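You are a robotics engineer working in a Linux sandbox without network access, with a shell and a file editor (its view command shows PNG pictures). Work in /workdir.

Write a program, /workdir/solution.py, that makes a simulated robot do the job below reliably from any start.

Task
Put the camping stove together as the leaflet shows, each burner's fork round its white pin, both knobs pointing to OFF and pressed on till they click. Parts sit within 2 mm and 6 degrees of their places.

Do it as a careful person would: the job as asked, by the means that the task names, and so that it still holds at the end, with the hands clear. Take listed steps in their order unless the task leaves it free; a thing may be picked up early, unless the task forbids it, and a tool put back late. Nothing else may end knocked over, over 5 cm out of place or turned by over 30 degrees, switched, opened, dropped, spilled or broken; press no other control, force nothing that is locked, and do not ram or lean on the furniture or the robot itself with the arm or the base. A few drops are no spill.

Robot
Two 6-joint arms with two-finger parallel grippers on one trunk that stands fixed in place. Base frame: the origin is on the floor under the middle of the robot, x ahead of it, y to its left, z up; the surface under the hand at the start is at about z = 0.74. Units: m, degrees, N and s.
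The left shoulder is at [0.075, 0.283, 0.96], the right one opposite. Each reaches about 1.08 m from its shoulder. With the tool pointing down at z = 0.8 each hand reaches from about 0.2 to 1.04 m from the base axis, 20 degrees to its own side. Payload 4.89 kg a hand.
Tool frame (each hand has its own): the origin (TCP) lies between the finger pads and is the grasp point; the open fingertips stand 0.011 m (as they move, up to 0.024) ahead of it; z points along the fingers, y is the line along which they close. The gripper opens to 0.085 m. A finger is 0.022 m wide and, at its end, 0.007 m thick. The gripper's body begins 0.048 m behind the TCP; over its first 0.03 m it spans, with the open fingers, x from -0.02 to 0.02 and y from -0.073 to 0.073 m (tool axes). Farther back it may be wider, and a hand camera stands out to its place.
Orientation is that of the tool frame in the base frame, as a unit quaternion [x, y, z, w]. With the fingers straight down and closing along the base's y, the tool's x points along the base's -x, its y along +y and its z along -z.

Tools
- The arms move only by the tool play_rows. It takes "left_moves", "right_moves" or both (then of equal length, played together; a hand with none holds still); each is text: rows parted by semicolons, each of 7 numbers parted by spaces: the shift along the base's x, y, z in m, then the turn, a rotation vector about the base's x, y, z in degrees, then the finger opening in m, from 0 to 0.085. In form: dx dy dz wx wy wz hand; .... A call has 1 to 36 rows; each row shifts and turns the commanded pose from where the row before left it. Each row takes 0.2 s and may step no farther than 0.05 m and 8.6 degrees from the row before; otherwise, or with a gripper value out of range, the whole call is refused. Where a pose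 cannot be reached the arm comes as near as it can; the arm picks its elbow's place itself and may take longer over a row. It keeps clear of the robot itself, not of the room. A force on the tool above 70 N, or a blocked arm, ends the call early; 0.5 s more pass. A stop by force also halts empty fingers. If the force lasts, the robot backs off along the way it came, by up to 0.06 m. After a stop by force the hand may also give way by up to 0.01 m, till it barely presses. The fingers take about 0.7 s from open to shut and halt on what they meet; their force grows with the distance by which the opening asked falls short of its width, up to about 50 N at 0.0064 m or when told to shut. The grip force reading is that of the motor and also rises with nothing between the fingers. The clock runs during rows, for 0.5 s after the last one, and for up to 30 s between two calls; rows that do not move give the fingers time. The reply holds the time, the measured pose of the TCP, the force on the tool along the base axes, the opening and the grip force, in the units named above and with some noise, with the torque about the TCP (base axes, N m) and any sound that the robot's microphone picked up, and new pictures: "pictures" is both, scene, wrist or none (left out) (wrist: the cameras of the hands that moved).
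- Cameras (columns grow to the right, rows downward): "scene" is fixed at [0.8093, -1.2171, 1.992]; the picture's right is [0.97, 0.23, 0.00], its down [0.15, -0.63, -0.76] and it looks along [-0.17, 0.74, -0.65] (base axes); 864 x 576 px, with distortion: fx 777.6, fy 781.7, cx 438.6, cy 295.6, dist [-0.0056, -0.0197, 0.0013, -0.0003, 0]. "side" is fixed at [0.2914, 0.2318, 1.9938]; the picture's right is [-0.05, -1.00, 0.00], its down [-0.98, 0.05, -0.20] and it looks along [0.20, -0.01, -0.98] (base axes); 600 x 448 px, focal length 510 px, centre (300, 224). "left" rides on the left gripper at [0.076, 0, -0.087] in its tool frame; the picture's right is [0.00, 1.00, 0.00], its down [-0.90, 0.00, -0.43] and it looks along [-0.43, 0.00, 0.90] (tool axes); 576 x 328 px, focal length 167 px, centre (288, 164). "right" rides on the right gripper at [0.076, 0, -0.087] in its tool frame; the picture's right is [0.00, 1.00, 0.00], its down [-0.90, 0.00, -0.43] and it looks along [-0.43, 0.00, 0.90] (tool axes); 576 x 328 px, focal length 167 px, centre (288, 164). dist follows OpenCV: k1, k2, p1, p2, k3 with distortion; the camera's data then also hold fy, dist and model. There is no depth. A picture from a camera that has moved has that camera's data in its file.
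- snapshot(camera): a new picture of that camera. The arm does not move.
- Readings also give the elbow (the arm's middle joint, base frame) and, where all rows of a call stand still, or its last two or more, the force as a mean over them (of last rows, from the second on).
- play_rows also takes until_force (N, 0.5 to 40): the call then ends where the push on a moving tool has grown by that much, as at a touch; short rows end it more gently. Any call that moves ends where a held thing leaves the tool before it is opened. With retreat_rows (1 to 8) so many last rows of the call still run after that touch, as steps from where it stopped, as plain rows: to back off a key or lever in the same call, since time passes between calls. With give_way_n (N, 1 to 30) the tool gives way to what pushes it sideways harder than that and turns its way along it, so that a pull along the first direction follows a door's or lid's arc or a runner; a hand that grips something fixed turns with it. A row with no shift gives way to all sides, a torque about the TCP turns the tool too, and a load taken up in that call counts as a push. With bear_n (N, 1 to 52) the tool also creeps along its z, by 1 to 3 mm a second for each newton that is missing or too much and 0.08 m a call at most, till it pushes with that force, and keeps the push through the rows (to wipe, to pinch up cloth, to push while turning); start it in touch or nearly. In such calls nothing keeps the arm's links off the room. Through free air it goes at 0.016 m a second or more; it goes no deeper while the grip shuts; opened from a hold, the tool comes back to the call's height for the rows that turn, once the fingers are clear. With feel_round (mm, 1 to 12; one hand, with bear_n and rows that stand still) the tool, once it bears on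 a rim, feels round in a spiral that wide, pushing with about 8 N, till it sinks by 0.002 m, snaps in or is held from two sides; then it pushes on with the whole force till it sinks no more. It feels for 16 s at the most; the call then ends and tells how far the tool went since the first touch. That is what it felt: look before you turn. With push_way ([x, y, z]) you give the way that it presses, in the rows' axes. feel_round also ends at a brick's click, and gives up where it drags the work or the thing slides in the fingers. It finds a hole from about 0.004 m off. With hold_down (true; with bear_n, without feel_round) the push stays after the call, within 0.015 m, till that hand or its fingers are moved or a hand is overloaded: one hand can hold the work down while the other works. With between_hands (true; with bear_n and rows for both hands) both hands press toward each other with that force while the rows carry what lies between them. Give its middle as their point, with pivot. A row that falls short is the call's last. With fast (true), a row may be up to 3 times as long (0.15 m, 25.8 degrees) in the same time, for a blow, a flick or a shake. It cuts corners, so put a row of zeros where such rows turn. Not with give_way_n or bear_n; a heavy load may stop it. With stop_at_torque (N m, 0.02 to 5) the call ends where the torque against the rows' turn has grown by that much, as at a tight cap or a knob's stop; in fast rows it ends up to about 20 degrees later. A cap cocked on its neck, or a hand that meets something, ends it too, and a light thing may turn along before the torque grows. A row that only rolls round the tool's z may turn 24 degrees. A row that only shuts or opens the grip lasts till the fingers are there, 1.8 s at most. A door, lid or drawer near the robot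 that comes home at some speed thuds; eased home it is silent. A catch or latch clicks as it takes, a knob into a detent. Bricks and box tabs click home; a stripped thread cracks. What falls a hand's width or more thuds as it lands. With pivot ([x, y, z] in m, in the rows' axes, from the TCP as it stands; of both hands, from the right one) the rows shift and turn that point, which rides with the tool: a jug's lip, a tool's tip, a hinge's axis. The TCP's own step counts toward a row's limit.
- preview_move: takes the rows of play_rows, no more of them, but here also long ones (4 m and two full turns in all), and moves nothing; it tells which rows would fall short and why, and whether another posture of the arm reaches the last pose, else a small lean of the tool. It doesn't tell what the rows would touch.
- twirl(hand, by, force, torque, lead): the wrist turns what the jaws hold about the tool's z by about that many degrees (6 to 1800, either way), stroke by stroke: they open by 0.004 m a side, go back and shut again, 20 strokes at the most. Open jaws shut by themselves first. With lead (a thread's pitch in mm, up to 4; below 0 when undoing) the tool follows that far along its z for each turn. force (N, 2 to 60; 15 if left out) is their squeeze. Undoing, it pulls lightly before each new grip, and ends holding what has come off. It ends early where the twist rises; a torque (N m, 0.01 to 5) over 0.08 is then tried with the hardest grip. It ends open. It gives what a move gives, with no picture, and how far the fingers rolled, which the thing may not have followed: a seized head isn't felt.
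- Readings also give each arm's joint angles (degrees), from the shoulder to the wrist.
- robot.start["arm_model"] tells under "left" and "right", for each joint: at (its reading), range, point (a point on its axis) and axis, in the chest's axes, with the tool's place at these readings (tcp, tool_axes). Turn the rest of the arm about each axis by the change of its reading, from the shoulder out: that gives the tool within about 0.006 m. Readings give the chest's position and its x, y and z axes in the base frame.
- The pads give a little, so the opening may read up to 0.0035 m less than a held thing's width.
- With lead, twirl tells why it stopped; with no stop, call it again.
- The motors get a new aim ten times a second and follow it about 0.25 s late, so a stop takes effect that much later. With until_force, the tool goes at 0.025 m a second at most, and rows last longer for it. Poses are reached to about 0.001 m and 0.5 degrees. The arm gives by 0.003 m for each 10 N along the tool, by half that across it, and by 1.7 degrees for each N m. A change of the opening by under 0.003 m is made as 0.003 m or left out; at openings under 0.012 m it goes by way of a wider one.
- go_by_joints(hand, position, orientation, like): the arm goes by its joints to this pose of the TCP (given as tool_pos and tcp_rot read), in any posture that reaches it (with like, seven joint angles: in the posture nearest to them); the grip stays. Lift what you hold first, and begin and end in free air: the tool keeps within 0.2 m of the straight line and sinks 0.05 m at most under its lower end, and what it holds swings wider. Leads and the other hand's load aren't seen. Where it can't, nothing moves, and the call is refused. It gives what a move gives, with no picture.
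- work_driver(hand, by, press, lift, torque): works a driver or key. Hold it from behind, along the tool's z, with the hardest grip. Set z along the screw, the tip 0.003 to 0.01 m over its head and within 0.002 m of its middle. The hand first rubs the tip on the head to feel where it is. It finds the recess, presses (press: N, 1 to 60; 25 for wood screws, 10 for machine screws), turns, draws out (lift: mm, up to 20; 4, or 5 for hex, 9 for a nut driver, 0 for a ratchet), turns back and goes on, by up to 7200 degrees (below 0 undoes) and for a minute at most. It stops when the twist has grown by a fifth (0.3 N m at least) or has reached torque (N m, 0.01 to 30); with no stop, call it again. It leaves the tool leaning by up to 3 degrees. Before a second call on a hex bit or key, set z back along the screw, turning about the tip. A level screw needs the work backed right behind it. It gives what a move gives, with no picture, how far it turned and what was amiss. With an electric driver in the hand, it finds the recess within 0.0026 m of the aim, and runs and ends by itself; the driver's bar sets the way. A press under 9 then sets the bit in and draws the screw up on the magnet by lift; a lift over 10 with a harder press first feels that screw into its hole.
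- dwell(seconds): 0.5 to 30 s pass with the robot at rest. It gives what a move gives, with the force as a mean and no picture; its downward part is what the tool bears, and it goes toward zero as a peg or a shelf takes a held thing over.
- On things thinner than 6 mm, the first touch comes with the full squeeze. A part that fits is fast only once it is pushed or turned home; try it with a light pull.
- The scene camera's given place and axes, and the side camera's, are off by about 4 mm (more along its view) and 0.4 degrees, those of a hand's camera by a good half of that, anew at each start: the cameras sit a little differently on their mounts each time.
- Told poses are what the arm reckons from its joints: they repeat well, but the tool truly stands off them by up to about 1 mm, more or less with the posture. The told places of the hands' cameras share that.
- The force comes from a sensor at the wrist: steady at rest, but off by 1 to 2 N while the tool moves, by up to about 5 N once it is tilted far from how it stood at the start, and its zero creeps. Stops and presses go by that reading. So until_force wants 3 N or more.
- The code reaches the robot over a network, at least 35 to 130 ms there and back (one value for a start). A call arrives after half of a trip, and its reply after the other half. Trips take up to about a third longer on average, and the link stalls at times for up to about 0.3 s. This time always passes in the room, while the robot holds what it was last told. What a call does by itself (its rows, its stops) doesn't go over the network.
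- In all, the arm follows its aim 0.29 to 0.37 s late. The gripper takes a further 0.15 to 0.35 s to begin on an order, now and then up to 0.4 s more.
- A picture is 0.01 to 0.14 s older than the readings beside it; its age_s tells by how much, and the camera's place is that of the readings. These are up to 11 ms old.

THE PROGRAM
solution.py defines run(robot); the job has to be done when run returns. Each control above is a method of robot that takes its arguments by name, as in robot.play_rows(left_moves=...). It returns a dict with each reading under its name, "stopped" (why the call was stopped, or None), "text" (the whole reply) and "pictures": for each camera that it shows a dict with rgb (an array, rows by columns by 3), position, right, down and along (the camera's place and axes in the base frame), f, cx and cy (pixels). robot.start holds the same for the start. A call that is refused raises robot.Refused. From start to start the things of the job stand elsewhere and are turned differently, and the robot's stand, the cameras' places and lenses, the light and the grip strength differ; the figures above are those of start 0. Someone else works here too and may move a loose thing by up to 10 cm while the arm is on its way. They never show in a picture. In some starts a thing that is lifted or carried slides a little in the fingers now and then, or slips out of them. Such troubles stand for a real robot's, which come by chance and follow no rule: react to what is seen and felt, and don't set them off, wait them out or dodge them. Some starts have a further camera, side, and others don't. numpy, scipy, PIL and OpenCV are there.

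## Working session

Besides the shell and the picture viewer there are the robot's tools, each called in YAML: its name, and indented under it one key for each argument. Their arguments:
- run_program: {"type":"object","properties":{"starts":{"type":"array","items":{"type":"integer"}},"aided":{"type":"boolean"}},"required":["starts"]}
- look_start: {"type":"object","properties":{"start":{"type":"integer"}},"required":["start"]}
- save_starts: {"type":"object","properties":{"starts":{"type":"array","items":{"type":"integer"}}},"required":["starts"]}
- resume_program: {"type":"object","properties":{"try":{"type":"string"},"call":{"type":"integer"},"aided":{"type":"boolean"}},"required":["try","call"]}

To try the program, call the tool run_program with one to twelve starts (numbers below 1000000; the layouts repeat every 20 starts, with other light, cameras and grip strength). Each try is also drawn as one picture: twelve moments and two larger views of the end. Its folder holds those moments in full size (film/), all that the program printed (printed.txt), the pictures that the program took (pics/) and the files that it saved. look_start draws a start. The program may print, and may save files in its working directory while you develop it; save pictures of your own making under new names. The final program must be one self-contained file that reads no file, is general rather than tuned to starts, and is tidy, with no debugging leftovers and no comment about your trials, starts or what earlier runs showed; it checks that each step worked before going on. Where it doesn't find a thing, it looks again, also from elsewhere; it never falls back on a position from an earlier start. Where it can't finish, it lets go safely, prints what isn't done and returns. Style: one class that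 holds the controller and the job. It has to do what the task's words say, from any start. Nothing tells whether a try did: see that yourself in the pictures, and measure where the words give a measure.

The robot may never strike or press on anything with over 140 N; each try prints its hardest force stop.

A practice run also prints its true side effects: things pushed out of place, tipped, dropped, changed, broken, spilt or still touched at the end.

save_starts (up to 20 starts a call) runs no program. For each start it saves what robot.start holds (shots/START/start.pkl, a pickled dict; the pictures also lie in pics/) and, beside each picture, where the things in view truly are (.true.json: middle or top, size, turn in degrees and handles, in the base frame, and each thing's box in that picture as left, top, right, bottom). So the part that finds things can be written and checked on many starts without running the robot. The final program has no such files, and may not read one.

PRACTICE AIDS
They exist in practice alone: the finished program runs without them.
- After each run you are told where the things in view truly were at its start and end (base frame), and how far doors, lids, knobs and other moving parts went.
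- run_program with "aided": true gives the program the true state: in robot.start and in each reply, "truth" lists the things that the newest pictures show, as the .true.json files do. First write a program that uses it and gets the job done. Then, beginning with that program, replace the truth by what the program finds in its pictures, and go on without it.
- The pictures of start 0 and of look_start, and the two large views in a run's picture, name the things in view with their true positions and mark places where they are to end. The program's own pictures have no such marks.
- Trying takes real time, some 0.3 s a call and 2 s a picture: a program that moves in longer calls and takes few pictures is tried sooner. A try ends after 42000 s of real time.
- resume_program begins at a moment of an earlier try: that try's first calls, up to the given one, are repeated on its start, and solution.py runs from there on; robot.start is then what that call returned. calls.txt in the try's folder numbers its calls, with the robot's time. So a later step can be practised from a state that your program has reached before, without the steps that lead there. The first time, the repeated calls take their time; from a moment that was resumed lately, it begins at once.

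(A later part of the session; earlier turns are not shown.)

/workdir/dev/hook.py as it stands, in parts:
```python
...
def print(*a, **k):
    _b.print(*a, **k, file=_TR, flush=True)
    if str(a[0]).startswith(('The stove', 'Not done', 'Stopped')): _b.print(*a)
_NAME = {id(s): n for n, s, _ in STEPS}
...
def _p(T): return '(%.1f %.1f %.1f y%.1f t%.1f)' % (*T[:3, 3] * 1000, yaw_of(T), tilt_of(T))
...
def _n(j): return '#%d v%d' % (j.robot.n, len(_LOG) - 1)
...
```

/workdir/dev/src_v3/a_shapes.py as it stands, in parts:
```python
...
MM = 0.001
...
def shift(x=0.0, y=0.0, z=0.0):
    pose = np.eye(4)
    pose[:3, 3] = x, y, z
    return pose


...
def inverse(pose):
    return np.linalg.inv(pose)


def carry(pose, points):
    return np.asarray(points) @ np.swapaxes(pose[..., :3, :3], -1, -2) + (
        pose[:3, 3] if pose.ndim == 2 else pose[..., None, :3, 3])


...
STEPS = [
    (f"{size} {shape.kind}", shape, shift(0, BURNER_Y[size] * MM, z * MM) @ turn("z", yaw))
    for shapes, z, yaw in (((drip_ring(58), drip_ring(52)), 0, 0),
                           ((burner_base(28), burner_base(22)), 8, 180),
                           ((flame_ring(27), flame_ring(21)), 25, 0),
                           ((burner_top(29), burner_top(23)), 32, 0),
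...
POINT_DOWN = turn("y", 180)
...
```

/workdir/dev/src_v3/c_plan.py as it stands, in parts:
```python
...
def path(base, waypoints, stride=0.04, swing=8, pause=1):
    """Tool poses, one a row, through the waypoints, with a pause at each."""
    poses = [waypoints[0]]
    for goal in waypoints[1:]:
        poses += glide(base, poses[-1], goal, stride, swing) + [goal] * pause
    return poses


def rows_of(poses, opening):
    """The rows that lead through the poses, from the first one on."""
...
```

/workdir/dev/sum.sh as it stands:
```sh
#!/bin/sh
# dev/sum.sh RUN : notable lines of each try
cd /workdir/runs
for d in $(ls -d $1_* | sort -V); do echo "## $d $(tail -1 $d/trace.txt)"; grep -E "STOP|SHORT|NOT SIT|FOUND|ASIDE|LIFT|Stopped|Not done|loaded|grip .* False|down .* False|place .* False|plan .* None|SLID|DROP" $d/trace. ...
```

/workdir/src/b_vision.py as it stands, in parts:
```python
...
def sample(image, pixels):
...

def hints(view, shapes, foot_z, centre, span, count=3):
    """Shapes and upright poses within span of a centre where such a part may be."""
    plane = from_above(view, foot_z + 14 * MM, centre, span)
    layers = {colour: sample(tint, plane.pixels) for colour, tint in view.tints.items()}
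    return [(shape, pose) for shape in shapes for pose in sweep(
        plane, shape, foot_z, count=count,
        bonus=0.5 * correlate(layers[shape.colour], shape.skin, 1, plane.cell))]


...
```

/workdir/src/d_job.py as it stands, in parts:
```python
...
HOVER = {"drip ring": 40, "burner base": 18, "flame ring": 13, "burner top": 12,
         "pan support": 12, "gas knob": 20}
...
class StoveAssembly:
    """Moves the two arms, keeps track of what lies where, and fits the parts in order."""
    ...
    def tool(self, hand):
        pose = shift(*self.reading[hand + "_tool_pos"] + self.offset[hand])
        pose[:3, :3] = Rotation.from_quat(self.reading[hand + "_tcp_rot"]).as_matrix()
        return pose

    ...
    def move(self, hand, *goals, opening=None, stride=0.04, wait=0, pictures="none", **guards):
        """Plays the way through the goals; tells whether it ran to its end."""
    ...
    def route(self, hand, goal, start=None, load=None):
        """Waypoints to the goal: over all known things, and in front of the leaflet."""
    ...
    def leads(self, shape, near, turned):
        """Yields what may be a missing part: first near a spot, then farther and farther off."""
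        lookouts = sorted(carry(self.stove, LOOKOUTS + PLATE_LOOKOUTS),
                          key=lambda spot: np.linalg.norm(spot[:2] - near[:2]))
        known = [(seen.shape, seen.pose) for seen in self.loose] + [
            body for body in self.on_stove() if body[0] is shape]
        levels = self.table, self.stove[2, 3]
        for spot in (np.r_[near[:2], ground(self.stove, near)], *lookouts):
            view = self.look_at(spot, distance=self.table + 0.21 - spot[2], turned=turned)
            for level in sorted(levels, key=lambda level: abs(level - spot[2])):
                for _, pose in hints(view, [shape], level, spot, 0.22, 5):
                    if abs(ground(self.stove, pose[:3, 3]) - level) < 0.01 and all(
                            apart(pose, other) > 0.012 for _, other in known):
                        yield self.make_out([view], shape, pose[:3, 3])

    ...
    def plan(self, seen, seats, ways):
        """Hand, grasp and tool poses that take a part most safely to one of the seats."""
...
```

```bash
cd /workdir; sed -i 's/def hints(view, shapes, foot_z, centre, span, count=3):/def hints(view, shapes, foot_z, centre, span, count=6):/' src/b_vision.py; sed -i 's/hints(view, \[shape\], level, spot, 0.22, 5)/hints(view, [shape], level, spot, 0.22)/' src/d_job.py
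cat > dev/inject1.py <<'E'

# practice only: opens the fingers on the way to the seat at a few steps, to exercise the recovery
import random as _random
_place = StoveAssembly.place
def _place_dropping(job, shape, plan, held):
    if not hasattr(job, '_rng'):
        job._rng = _random.Random(int(1e4 * sum(job.robot.start['left_tool_pos'])))
        job._drops = set(job._rng.sample([n for n, _, _ in STEPS], 3))
    if job._part not in job._drops:
        return _place(job, shape, plan, held)
    job._drops.remove(job._part)
    hand = plan.hand
    way = job.route(hand, shift(0, 0, 0.008 + HOVER[shape.kind] * MM) @ job.stove @ plan.seat @ inverse(held), load=carry(held, shape.hull))
    poses = path(job.base[hand], [job.tool(hand), *way], 0.04)
    k = job._rng.randint(len(poses) // 3, len(poses) - 2)
    poses = poses + poses[-1:] * 4
    rows = rows_of(poses[:k + 1], 0) + rows_of(poses[k:k + 5], plan.grasp.opening + 0.01)
    for first in range(0, len(rows), 36):
        job.reading = job.robot.play_rows(**{hand + '_moves': ';'.join(rows[first:first + 36])}, pictures='none')
    job.move(hand, opening=plan.grasp.opening + 0.01, wait=3)
    print('  DROP', _n(job), _NAME[id(shape)], 'row', k, 'of', len(poses) - 5, _p(poses[k] @ POINT_DOWN))
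    return False
StoveAssembly.place = _place_dropping
E
sh dev/build.sh dev/inject1.py; sed -i 's/|SLID|DROP"/|DROP"/' dev/sum.sh
```

```text
1646 solution.py
```

run_program:
  starts: [40,41,42,43,44,45,46,47]
  aided: true

```text
start 40: the program ran to its end; ended at 919 s after 324 calls; force stops 0; side effects: none; picture: runs/013_start40/film.png
truly, at the start (base frame, m): large drip ring middle [0.494, -0.203, 0.747], turned 104.0 degrees; large burner base middle [0.687, 0.677, 0.751], turned -92.0 degrees; large flame ring middle [0.438, 0.05, 0.746], turned -90.0 degrees; large burner top middle [0.45, 0.473, 0.747], turned -117.0 degrees; pan support middle [0.781, 0.521, 0.766], turned -162.0 degrees; small drip ring middle [0.459, 0.724, 0.747], turned 121.0 degrees; small burner base middle [0.402, -0.033, 0.751], turned -137.0 degrees; small flame ring middle [0.42, 0.319, 0.746], turned -46.0 degrees; small burner top middle [0.443, 0.136, 0.747], turned -173.0 degrees; pan support middle [0.845, -0.143, 0.766], turned -97.0 degrees; gas knob middle [0.629, 0.479, 0.753], turned -55.0 degrees; gas knob middle [0.511, -0.071, 0.753], turned -109.0 degrees; camping stove middle [0.627, 0.2, 0.791], turned -90.0 degrees; leaflet middle [0.908, 0.188, 0.873], turned -86.0 degrees
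truly, at the end (base frame, m): large drip ring middle [0.639, 0.301, 0.817], turned 103.0 degrees; large burner base middle [0.634, 0.3, 0.829], turned -90.0 degrees; large flame ring middle [0.639, 0.3, 0.841], turned -90.0 degrees; large burner top middle [0.64, 0.301, 0.849], turned -117.0 degrees; pan support middle [0.64, 0.3, 0.836], turned 90.0 degrees; small drip ring middle [0.639, 0.098, 0.817], turned 90.0 degrees; small burner base middle [0.633, 0.1, 0.829], turned -89.0 degrees; small flame ring middle [0.639, 0.1, 0.841], turned -45.0 degrees; small burner top middle [0.639, 0.099, 0.849], turned -173.0 degrees; pan support middle [0.64, 0.099, 0.836], turned -90.0 degrees; gas knob middle [0.538, 0.155, 0.825], turned -90.0 degrees; gas knob middle [0.538, 0.245, 0.825], turned -89.0 degrees
The stove is assembled.

start 41: the program ran to its end; ended at 1076 s after 349 calls; force stops 0; side effects: none; picture: runs/013_start41/film.png
truly, at the start (base frame, m): large drip ring middle [0.381, -0.306, 0.747], turned -91.0 degrees; large burner base middle [0.303, 0.324, 0.751], turned 153.0 degrees; large flame ring middle [0.311, 0.068, 0.746], turned 111.0 degrees; large burner top middle [0.342, -0.045, 0.747], turned 15.0 degrees; pan support middle [0.586, 0.533, 0.766], turned -64.0 degrees; small drip ring middle [0.388, 0.546, 0.747], turned -43.0 degrees; small burner base middle [0.46, -0.407, 0.751], turned -82.0 degrees; small flame ring middle [0.355, 0.17, 0.746], turned -57.0 degrees; small burner top middle [0.317, -0.162, 0.747], turned 129.0 degrees; pan support middle [0.536, -0.198, 0.766], turned 2.0 degrees; gas knob middle [0.476, 0.355, 0.753], turned 167.0 degrees; gas knob middle [0.667, -0.329, 0.753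], turned -110.0 degrees; camping stove middle [0.527, 0.1, 0.791], turned -90.0 degrees; leaflet middle [0.78, 0.149, 0.873], turned -94.0 degrees
truly, at the end (base frame, m): large drip ring middle [0.54, 0.2, 0.817], turned -74.0 degrees; large burner base middle [0.534, 0.2, 0.829], turned -90.0 degrees; large flame ring middle [0.54, 0.199, 0.841], turned 110.0 degrees; large burner top middle [0.54, 0.199, 0.849], turned 13.0 degrees; pan support middle [0.54, 0.201, 0.836], turned -90.0 degrees; small drip ring middle [0.539, -0.001, 0.817], turned -94.0 degrees; small burner base middle [0.533, 0.0, 0.829], turned -90.0 degrees; small flame ring middle [0.539, -0.001, 0.841], turned -54.0 degrees; small burner top middle [0.539, 0.0, 0.849], turned 148.0 degrees; pan support middle [0.54, 0.0, 0.836], turned 0.0 degrees; gas knob middle [0.438, 0.145, 0.825], turned -90.0 degrees; gas knob middle [0.438, 0.055, 0.825], turned -91.0 degrees
The stove is assembled.

start 42: the program ran to its end; ended at 1114 s after 349 calls; force stops 0; side effects: none; picture: runs/013_start42/film.png
truly, at the start (base frame, m): large drip ring middle [0.382, -0.41, 0.747], turned -91.0 degrees; large burner base middle [0.616, 0.578, 0.751], turned 180.0 degrees; large flame ring middle [0.351, -0.066, 0.746], turned 76.0 degrees; large burner top middle [0.35, 0.028, 0.747], turned -120.0 degrees; pan support middle [0.579, 0.365, 0.766], turned 17.0 degrees; small drip ring middle [0.373, 0.425, 0.747], turned -90.0 degrees; small burner base middle [0.397, -0.267, 0.751], turned 87.0 degrees; small flame ring middle [0.398, 0.3, 0.746], turned 144.0 degrees; small burner top middle [0.312, -0.161, 0.747], turned 178.0 degrees; pan support middle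 [0.591, -0.291, 0.766], turned -59.0 degrees; gas knob middle [0.496, 0.554, 0.753], turned 29.0 degrees; gas knob middle [0.442, -0.204, 0.753], turned -91.0 degrees; camping stove middle [0.527, 0.05, 0.791], turned -90.0 degrees; leaflet middle [0.821, -0.037, 0.873], turned -92.0 degrees
truly, at the end (base frame, m): large drip ring middle [0.54, 0.15, 0.817], turned -105.0 degrees; large burner base middle [0.534, 0.151, 0.829], turned -89.0 degrees; large flame ring middle [0.54, 0.15, 0.841], turned 10.0 degrees; large burner top middle [0.54, 0.15, 0.849], turned -120.0 degrees; pan support middle [0.54, 0.149, 0.836], turned 90.0 degrees; small drip ring middle [0.539, -0.049, 0.817], turned -74.0 degrees; small burner base middle [0.534, -0.05, 0.829], turned -88.0 degrees; small flame ring middle [0.54, -0.05, 0.841], turned -171.0 degrees; small burner top middle [0.54, -0.05, 0.849], turned 151.0 degrees; pan support middle [0.54, -0.05, 0.836], turned 0.0 degrees; gas knob middle [0.438, 0.005, 0.825], turned -89.0 degrees; gas knob middle [0.438, 0.095, 0.825], turned -90.0 degrees
The stove is assembled.

start 43: the program ran to its end; ended at 318 s after 92 calls; force stops 0; side effects: none; picture: runs/013_start43/film.png
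truly, at the start (base frame, m): large drip ring middle [0.434, -0.236, 0.747], turned 142.0 degrees; large burner base middle [0.332, 0.397, 0.751], turned -87.0 degrees; large flame ring middle [0.312, 0.009, 0.746], turned -4.0 degrees; large burner top middle [0.311, 0.21, 0.747], turned -90.0 degrees; pan support middle [0.565, 0.512, 0.766], turned -110.0 degrees; small drip ring middle [0.337, 0.498, 0.747], turned 179.0 degrees; small burner base middle [0.289, -0.14, 0.751], turned -18.0 degrees; small flame ring middle [0.304, 0.299, 0.746], turned 49.0 degrees; small burner top middle [0.336, 0.093, 0.747], turned 28.0 degrees; pan support middle [0.642, -0.165, 0.766], turned 165.0 degrees; gas knob middle [0.371, 0.594, 0.753], turned -177.0 degrees; gas knob middle [0.356, -0.066, 0.753], turned -130.0 degrees; camping stove middle [0.527, 0.15, 0.791], turned -90.0 degrees; leaflet middle [0.769, 0.184, 0.873], turned -89.0 degrees
truly, at the end (base frame, m): large drip ring middle [0.541, 0.251, 0.817], turned 143.0 degrees; large burner base middle [0.534, 0.25, 0.829], turned -90.0 degrees; large flame ring middle [0.312, 0.009, 0.746], turned -4.0 degrees; large burner top middle [0.311, 0.21, 0.747], turned -90.0 degrees; pan support middle [0.565, 0.512, 0.766], turned -110.0 degrees; small drip ring middle [0.539, 0.051, 0.817], turned 179.0 degrees; small burner base middle [0.546, -0.126, 0.751], turned 22.0 degrees; small flame ring middle [0.304, 0.299, 0.746], turned 49.0 degrees; small burner top middle [0.336, 0.093, 0.747], turned 28.0 degrees; pan support middle [0.642, -0.165, 0.766], turned 165.0 degrees; gas knob middle [0.371, 0.594, 0.753], turned -177.0 degrees; gas knob middle [0.356, -0.066, 0.753], turned -130.0 degrees
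Stopped: a burner base lies where it cannot be taken
Not done: small burner base, large flame ring, small flame ring, large burner top, small burner top, large pan support, small pan support, left gas knob, right gas knob

start 44: the program ran to its end; ended at 1405 s after 453 calls; force stops 0; side effects: none; picture: runs/013_start44/film.png
truly, at the start (base frame, m): large drip ring middle [0.445, -0.274, 0.747], turned 76.0 degrees; large burner base middle [0.394, 0.419, 0.751], turned 63.0 degrees; large flame ring middle [0.525, -0.149, 0.746], turned -84.0 degrees; large burner top middle [0.371, 0.171, 0.747], turned -88.0 degrees; pan support middle [0.571, 0.437, 0.766], turned -65.0 degrees; small drip ring middle [0.387, 0.553, 0.747], turned -72.0 degrees; small burner base middle [0.381, -0.14, 0.751], turned 145.0 degrees; small flame ring middle [0.377, 0.25, 0.746], turned -9.0 degrees; small burner top middle [0.382, 0.044, 0.747], turned -174.0 degrees; pan support middle [0.655, -0.218, 0.766], turned -79.0 degrees; gas knob middle [0.727, 0.613, 0.753], turned 33.0 degrees; gas knob middle [0.542, -0.385, 0.753], turned 97.0 degrees; camping stove middle [0.577, 0.1, 0.791], turned -90.0 degrees; leaflet middle [0.853, 0.095, 0.873], turned -91.0 degrees
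truly, at the end (base frame, m): large drip ring middle [0.59, 0.201, 0.817], turned 77.0 degrees; large burner base middle [0.584, 0.2, 0.829], turned -90.0 degrees; large flame ring middle [0.59, 0.2, 0.841], turned -48.0 degrees; large burner top middle [0.59, 0.2, 0.849], turned -88.0 degrees; pan support middle [0.59, 0.2, 0.836], turned 0.0 degrees; small drip ring middle [0.59, 0.001, 0.817], turned -58.0 degrees; small burner base middle [0.585, 0.0, 0.829], turned -88.0 degrees; small flame ring middle [0.591, 0.0, 0.841], turned -52.0 degrees; small burner top middle [0.59, 0.0, 0.855], turned -86.0 degrees; pan support middle [0.59, 0.0, 0.836], turned -90.0 degrees; gas knob middle [0.488, 0.145, 0.825], turned -90.0 degrees; gas knob middle [0.488, 0.055, 0.825], turned -90.0 degrees
The stove is assembled.

start 45: the program ran to its end; ended at 1189 s after 351 calls; force stops 0; side effects: none; picture: runs/013_start45/film.png
truly, at the start (base frame, m): large drip ring middle [0.583, -0.291, 0.747], turned 94.0 degrees; large burner base middle [0.513, 0.427, 0.751], turned 6.0 degrees; large flame ring middle [0.416, -0.077, 0.746], turned 95.0 degrees; large burner top middle [0.426, 0.157, 0.747], turned -158.0 degrees; pan support middle [0.653, 0.4, 0.766], turned -8.0 degrees; small drip ring middle [0.457, 0.555, 0.747], turned -122.0 degrees; small burner base middle [0.48, -0.169, 0.751], turned -84.0 degrees; small flame ring middle [0.419, 0.252, 0.746], turned -147.0 degrees; small burner top middle [0.413, 0.074, 0.747], turned -112.0 degrees; pan support middle [0.769, -0.282, 0.766], turned 134.0 degrees; gas knob middle [0.742, 0.541, 0.753], turned -2.0 degrees; gas knob middle [0.417, -0.273, 0.753], turned 129.0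 degrees; camping stove middle [0.627, 0.1, 0.791], turned -90.0 degrees; leaflet middle [0.942, 0.082, 0.873], turned -89.0 degrees
truly, at the end (base frame, m): large drip ring middle [0.641, 0.199, 0.817], turned 79.0 degrees; large burner base middle [0.634, 0.2, 0.829], turned -90.0 degrees; large flame ring middle [0.639, 0.199, 0.841], turned 96.0 degrees; large burner top middle [0.64, 0.2, 0.849], turned 172.0 degrees; pan support middle [0.64, 0.199, 0.836], turned 0.0 degrees; small drip ring middle [0.64, 0.0, 0.817], turned -106.0 degrees; small burner base middle [0.634, 0.0, 0.829], turned -91.0 degrees; small flame ring middle [0.64, 0.0, 0.841], turned -145.0 degrees; small burner top middle [0.64, 0.0, 0.849], turned -86.0 degrees; pan support middle [0.64, 0.0, 0.836], turned 0.0 degrees; gas knob middle [0.538, 0.055, 0.825], turned -89.0 degrees; gas knob middle [0.538, 0.145, 0.825], turned -90.0 degrees
The stove is assembled.

start 46: the program ran to its end; ended at 885 s after 299 calls; force stops 0; side effects: none; picture: runs/013_start46/film.png
truly, at the start (base frame, m): large drip ring middle [0.332, -0.28, 0.747], turned -64.0 degrees; large burner base middle [0.331, 0.441, 0.751], turned -172.0 degrees; large flame ring middle [0.414, -0.105, 0.746], turned -158.0 degrees; large burner top middle [0.361, 0.189, 0.747], turned -180.0 degrees; pan support middle [0.573, 0.479, 0.766], turned -47.0 degrees; small drip ring middle [0.391, 0.618, 0.747], turned -11.0 degrees; small burner base middle [0.462, -0.23, 0.751], turned 80.0 degrees; small flame ring middle [0.307, 0.266, 0.746], turned -5.0 degrees; small burner top middle [0.36, 0.066, 0.747], turned -127.0 degrees; pan support middle [0.637, -0.168, 0.766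], turned -137.0 degrees; gas knob middle [0.593, 0.638, 0.753], turned 33.0 degrees; gas knob middle [0.452, -0.376, 0.753], turned 115.0 degrees; leaflet middle [0.836, 0.165, 0.873], turned -92.0 degrees; camping stove middle [0.527, 0.15, 0.791], turned -90.0 degrees
truly, at the end (base frame, m): large drip ring middle [0.54, 0.25, 0.817], turned -34.0 degrees; large burner base middle [0.534, 0.25, 0.829], turned -89.0 degrees; large flame ring middle [0.54, 0.25, 0.841], turned 157.0 degrees; large burner top middle [0.54, 0.25, 0.849], turned 127.0 degrees; pan support middle [0.54, 0.25, 0.836], turned -90.0 degrees; small drip ring middle [0.539, 0.051, 0.817], turned -16.0 degrees; small burner base middle [0.533, 0.05, 0.829], turned -90.0 degrees; small flame ring middle [0.539, 0.05, 0.841], turned 10.0 degrees; small burner top middle [0.539, 0.05, 0.849], turned -127.0 degrees; pan support middle [0.54, 0.05, 0.836], turned 90.0 degrees; gas knob middle [0.438, 0.195, 0.825], turned -89.0 degrees; gas knob middle [0.438, 0.105, 0.825], turned -90.0 degrees
The stove is assembled.

start 47: the program ran to its end; ended at 1807 s after 313 calls; force stops 0; side effects: none; picture: runs/013_start47/film.png
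truly, at the start (base frame, m): large drip ring middle [0.411, -0.181, 0.747], turned -118.0 degrees; large burner base middle [0.374, 0.512, 0.751], turned 148.0 degrees; large flame ring middle [0.386, 0.051, 0.746], turned 14.0 degrees; large burner top middle [0.364, 0.411, 0.747], turned 140.0 degrees; pan support middle [0.667, 0.56, 0.766], turned 87.0 degrees; small drip ring middle [0.389, 0.662, 0.747], turned -179.0 degrees; small burner base middle [0.407, -0.041, 0.751], turned -7.0 degrees; small flame ring middle [0.522, 0.551, 0.746], turned 137.0 degrees; small burner top middle [0.39, 0.155, 0.747], turned -94.0 degrees; pan support middle [0.593, -0.048, 0.766], turned -172.0 degrees; gas knob middle [0.618, 0.688, 0.753], turned -160.0 degrees; gas knob middle [0.613, -0.208, 0.753], turned -155.0 degrees; camping stove middle [0.577, 0.25, 0.791], turned -90.0 degrees; leaflet middle [0.899, 0.264, 0.873], turned -90.0 degrees
truly, at the end (base frame, m): large drip ring middle [0.59, 0.349, 0.817], turned -86.0 degrees; large flame ring middle [0.59, 0.35, 0.841], turned 15.0 degrees; large burner top middle [0.59, 0.349, 0.849], turned 140.0 degrees; pan support middle [0.577, 0.471, 0.813], turned 177.0 degrees; small drip ring middle [0.59, 0.151, 0.817], turned -154.0 degrees; small burner base middle [0.584, 0.15, 0.829], turned -90.0 degrees; small flame ring middle [0.59, 0.15, 0.841], turned 137.0 degrees; small burner top middle [0.59, 0.15, 0.849], turned -94.0 degrees; pan support middle [0.593, -0.048, 0.766], turned -172.0 degrees; gas knob middle [0.618, 0.688, 0.753], turned -160.0 degrees; gas knob middle [0.613, -0.208, 0.753], turned -155.0 degrees
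Stopped: a pan support cannot be found
Not done: large pan support, small pan support, left gas knob, right gas knob
```

```bash
cd /workdir
cd runs; for s in 40 41 42 43 44 45 46 47; do echo "## $s"; grep -E "STOP|NOT SIT|FOUND|LIFT|grip .* False|down .* False|plan .* None|DROP|plan .* rest [1-9]" 013_start$s/trace.txt | sed -E 's/; the commanded pose is now the measured one//; s/ (large|small) / /; s/burner //; s/row [0-9]+ of [0-9]+ .*//; s/ y-?[0-9.]+ t/ t/g; s/ v[0-9]+//; s/\([-0-9. ]+ t/(t/; s/TRUE \[[^]]*\]/TRUE/' | cut -c1-130; done
```

```text
## 40
  DROP #43 drip ring 
  FOUND #50 drip ring (t9.2) score 0.62  rel [-31.9   6.4   7.3]  TRUE t10 z0.806
  FOUND #66 drip ring (t0.0) score 0.67 stands rel [-129.8  420.3  -70.7]  TRUE t0 z0.74
  DROP #90 base 
  FOUND #97 base (t115.3) score 0.36  rel [ 72.4 286.  -29. ]  TRUE t180 z0.74
  plan #98 left cost 6.0 take (t43.5) put (513.6 624.8 764.3 t40.8) w68 rest 34
  grip #106 False gap 84.8
  FOUND #111 base (t179.7) score 0.51  rel [ 27.6 370.2 -47.5]  TRUE t180 z0.74
  plan #112 left cost 16.9 take (t59.8) put (654.0 611.4 781.6 t51.6) w56 rest 68
  FOUND #127 base (t0.0) score 0.62 stands rel [ 12.4 406.6 -70.9]  TRUE t0 z0.74
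  DROP #271 gas knob 
  FOUND #278 gas knob (t131.0) score 0.67  rel [-225.   409.5  -50.4]  TRUE t131 z0.732
  plan #279 left cost 5.9 take (t41.1) put (443.7 499.5 767.9 t44.4) w29 rest 46
  FOUND #294 gas knob (t0.0) score 0.78 stands rel [-177.5  306.2  -70.7]  TRUE t0 z0.74
## 41
  DROP #43 drip ring 
  FOUND #50 drip ring (t10.1) score 0.55  rel [-38.3  25.1   8.7]  TRUE t11 z0.808
   #58 STOP stopped in row 13 (left hand): the held thing left the tool
  FOUND #66 drip ring (t0.0) score 0.64 stands rel [-106.6  375.3  -70.9]  TRUE t0 z0.74
  DROP #93 base 
  FOUND #100 base (t0.4) score 0.66  rel [  0.6 100.5   8.1]  TRUE t0 z0.818
  FOUND #115 base (t0.0) score 0.61 stands rel [-129.5  419.   -70.2]  TRUE t0 z0.74
  DROP #206 top 
  FOUND #226 top (t1.9) score 0.61  rel [ -2.6 -99.8  31.5]  TRUE t0 z0.842
  FOUND #248 top (t0.0) score 0.95 stands rel [-204.5 -180.7  -70.4]  TRUE t0 z0.74
## 42
  DROP #89 flame ring 
  FOUND #96 flame ring (t7.4) score 0.67  rel [ -2.2 102.2  27.8]  TRUE t8 z0.834
  FOUND #115 flame ring (t0.0) score 0.79 stands rel [-203.9 -120.6  -70.6]  TRUE t0 z0.74
  DROP #166 top 
  FOUND #173 top (t0.8) score 0.84  rel [ -98.3 -163.    -0.8]  TRUE t0 z0.81
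  FOUND #191 top (t0.0) score 0.95 stands rel [-205. -180.  -70.]  TRUE t0 z0.74
  DROP #238 pan support 
  FOUND #247 pan support (t0.1) score 0.68  rel [ -0.8 -99.6  -0.3]  TRUE t0 z0.81
   #253 STOP stopped in row 2 (right hand): the held thing left the tool
  LIFT failed #253 gap 0.0
  FOUND #262 pan support (t0.2) score 0.67  rel [ -1.  -99.2  -0.3]  TRUE t0 z0.81
  FOUND #278 pan support (t0.0) score 0.77 stands rel [ -49.7 -419.3  -70.5]  TRUE t0 z0.74
## 43
  DROP #78 base 
  FOUND #91 base (t177.7) score 0.47  rel [   6.9 -282.4  -48. ]  TRUE t180 z0.74
  plan #91 None
## 44
  down #44 False 2.1 [-0.1, 0.7, 0.3]
  down #63 False 8.8 [0.7, 1.1, -0.4]
  down #67 False 8.5 [1.4, -0.8, 0.6]
  down #74 False 8.2 [0.3, 1.4, 1.8]
  down #78 False 8.4 [0.5, 1.0, 1.6]
  down #83 False 8.2 [0.5, 0.1, 2.1]
  down #87 False 8.4 [0.7, 1.1, 1.0]
  FOUND #97 base (t0.0) score 0.51 stands rel [-196.6  317.2  -70.6]  TRUE t0 z0.74
  DROP #141 flame ring 
  FOUND #148 flame ring (t18.4) score 0.75  rel [-13.9  25.6   8.4]  TRUE t19 z0.807
  FOUND #169 flame ring (t0.0) score 0.76 stands rel [-204.9 -179.8  -70.2]  TRUE t0 z0.74
  DROP #230 top 
  FOUND #240 top (t0.8) score 0.76  rel [-25.7 -24.7  -3.5]  TRUE t180 z0.81
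  FOUND #258 top (t179.2) score 0.79  rel [-203.1    1.4  -55.4] 
  plan #261 right cost 19.2 take (t59.4) put (368.9 -70.0 765.7 t51.6) w46 rest 68
  grip #266 False gap 62.0
  FOUND #273 top (t0.0) score 0.91 stands rel [-203.1    1.5  -70.3] 
   #315 STOP stopped in row 2 (right hand): the held thing left the tool
  LIFT failed #315 gap 0.0
  FOUND #322 pan support (t0.0) score 0.79 stands rel [  69.6 -322.9  -70.1]  TRUE t0 z0.74
   #335 STOP stopped in row 5 (right hand): the held thing left the tool
  FOUND #343 pan support (t0.0) score 0.64 stands rel [  78.2 -308.2  -70.3]  TRUE t0 z0.74
  DROP #373 gas knob 
  FOUND #380 gas knob (t2.9) score 0.60  rel [-102.6   43.8    1.8]  TRUE t0 z0.813
  FOUND #397 gas knob (t0.0) score 0.75 stands rel [ 30.5 360.5 -70.1]  TRUE t0 z0.74
  down #437 False 12.5 [-1.0, 0.6, 1.1]
## 45
  DROP #70 base 
  FOUND #103 base (t179.3) score 0.50  rel [-110.1 -487.2  -48.7]  TRUE t180 z0.74
  plan #104 right cost 15.3 take (t59.3) put (494.9 -197.0 776.0 t51.6) w44 rest 68
  FOUND #120 base (t0.0) score 0.52 stands rel [-148.2 -295.6  -71.2]  TRUE t0 z0.74
  DROP #191 top 
  FOUND #200 top (t0.4) score 0.73  rel [ -0.7 -99.9  31.2]  TRUE t0 z0.842
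  FOUND #215 top (t0.0) score 0.96 stands rel [ -49.4 -300.4  -71. ]  TRUE t0 z0.74
  DROP #258 pan support 
  FOUND #267 pan support (t0.1) score 0.74  rel [ -0.1 -99.8   0. ]  TRUE t0 z0.81
  FOUND #286 pan support (t0.1) score 0.86 stands rel [-50.1 419.2 -69.7]  TRUE t0 z0.74
## 46
  DROP #45 drip ring 
  FOUND #52 drip ring (t0.0) score 0.47 stands rel [-97.6 262.5 -70.9]  TRUE t0 z0.74
  DROP #92 base 
  FOUND #101 base (t0.4) score 0.64  rel [ -0.5 -99.3   7.7]  TRUE t0 z0.818
  FOUND #117 base (t0.0) score 0.50 stands rel [ -49.3 -300.5  -70.3]  TRUE t0 z0.74
  DROP #170 top 
  FOUND #177 top (t0.2) score 0.68  rel [ 0.3 99.4 31.3]  TRUE t0 z0.842
  FOUND #196 top (t0.0) score 0.94 stands rel [-205.3 -179.5  -70.2]  TRUE t0 z0.74
## 47
  DROP #30 drip ring 
  FOUND #37 drip ring (t1.4) score 0.51  rel [  0.9 101.1  -0.9]  TRUE t0 z0.81
  FOUND #53 drip ring (t0.0) score 0.61 stands rel [-129.6 -420.9  -70.2]  TRUE t0 z0.74
  DROP #80 drip ring 
  FOUND #87 drip ring (t1.5) score 0.57  rel [-103.9  164.    -0.5]  TRUE t0 z0.81
  FOUND #102 drip ring (t0.0) score 0.66 stands rel [-129.4  420.1  -70.4]  TRUE t0 z0.74
  DROP #211 pan support 
```

```bash
cd /workdir; wc -l src/*.py; ls dev runs | head -120; cat dev/build.sh
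```

```text
  326 src/a_shapes.py
  400 src/b_vision.py
  222 src/c_plan.py
  567 src/d_job.py
 1515 total
dev:
ba1.py
base.py
build.sh
c0.npy
e1.py
e2.py
e3.py
e4.py
fix0.pkl
hook.py
inject0.py
inject1.py
inst.py
lay.py
p1.py
refit.py
src_v1
src_v2
src_v3
sum.sh
t1.py
t10.py
t11.py
t12.py
t13.py
t14.py
t15.py
t16.py
t17.py
t18.py
t19.py
t2.py
t20.py
t21.py
t3.py
t4.py
t5.py
t6.py
t7.py
t8.py
t9.py
tools.py
vt.py
words.pkl

runs:
002_start0
003_start0
004_start0
005_start0
006_start0
007_start1
007_start11
007_start12
007_start15
008_start15
009_start15
010_start10
010_start13
010_start14
010_start16
010_start2
010_start3
010_start4
010_start5
010_start6
010_start7
010_start8
010_start9
011_start20
011_start21
011_start22
011_start23
011_start24
011_start25
011_start26
011_start27
012_start28
012_start29
012_start30
012_start31
012_start32
012_start33
012_start34
012_start35
012_start36
012_start37
012_start38
012_start39
013_start40
013_start41
013_start42
013_start43
013_start44
013_start45
013_start46
013_start47
#!/bin/sh
cd /workdir
if [ "$1" = final ]; then cat src/*.py > solution.py; else cat src/*.py dev/hook.py $1 > solution.py; fi
python3 -c "import ast;ast.parse(open('solution.py').read())" && wc -l solution.py
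```

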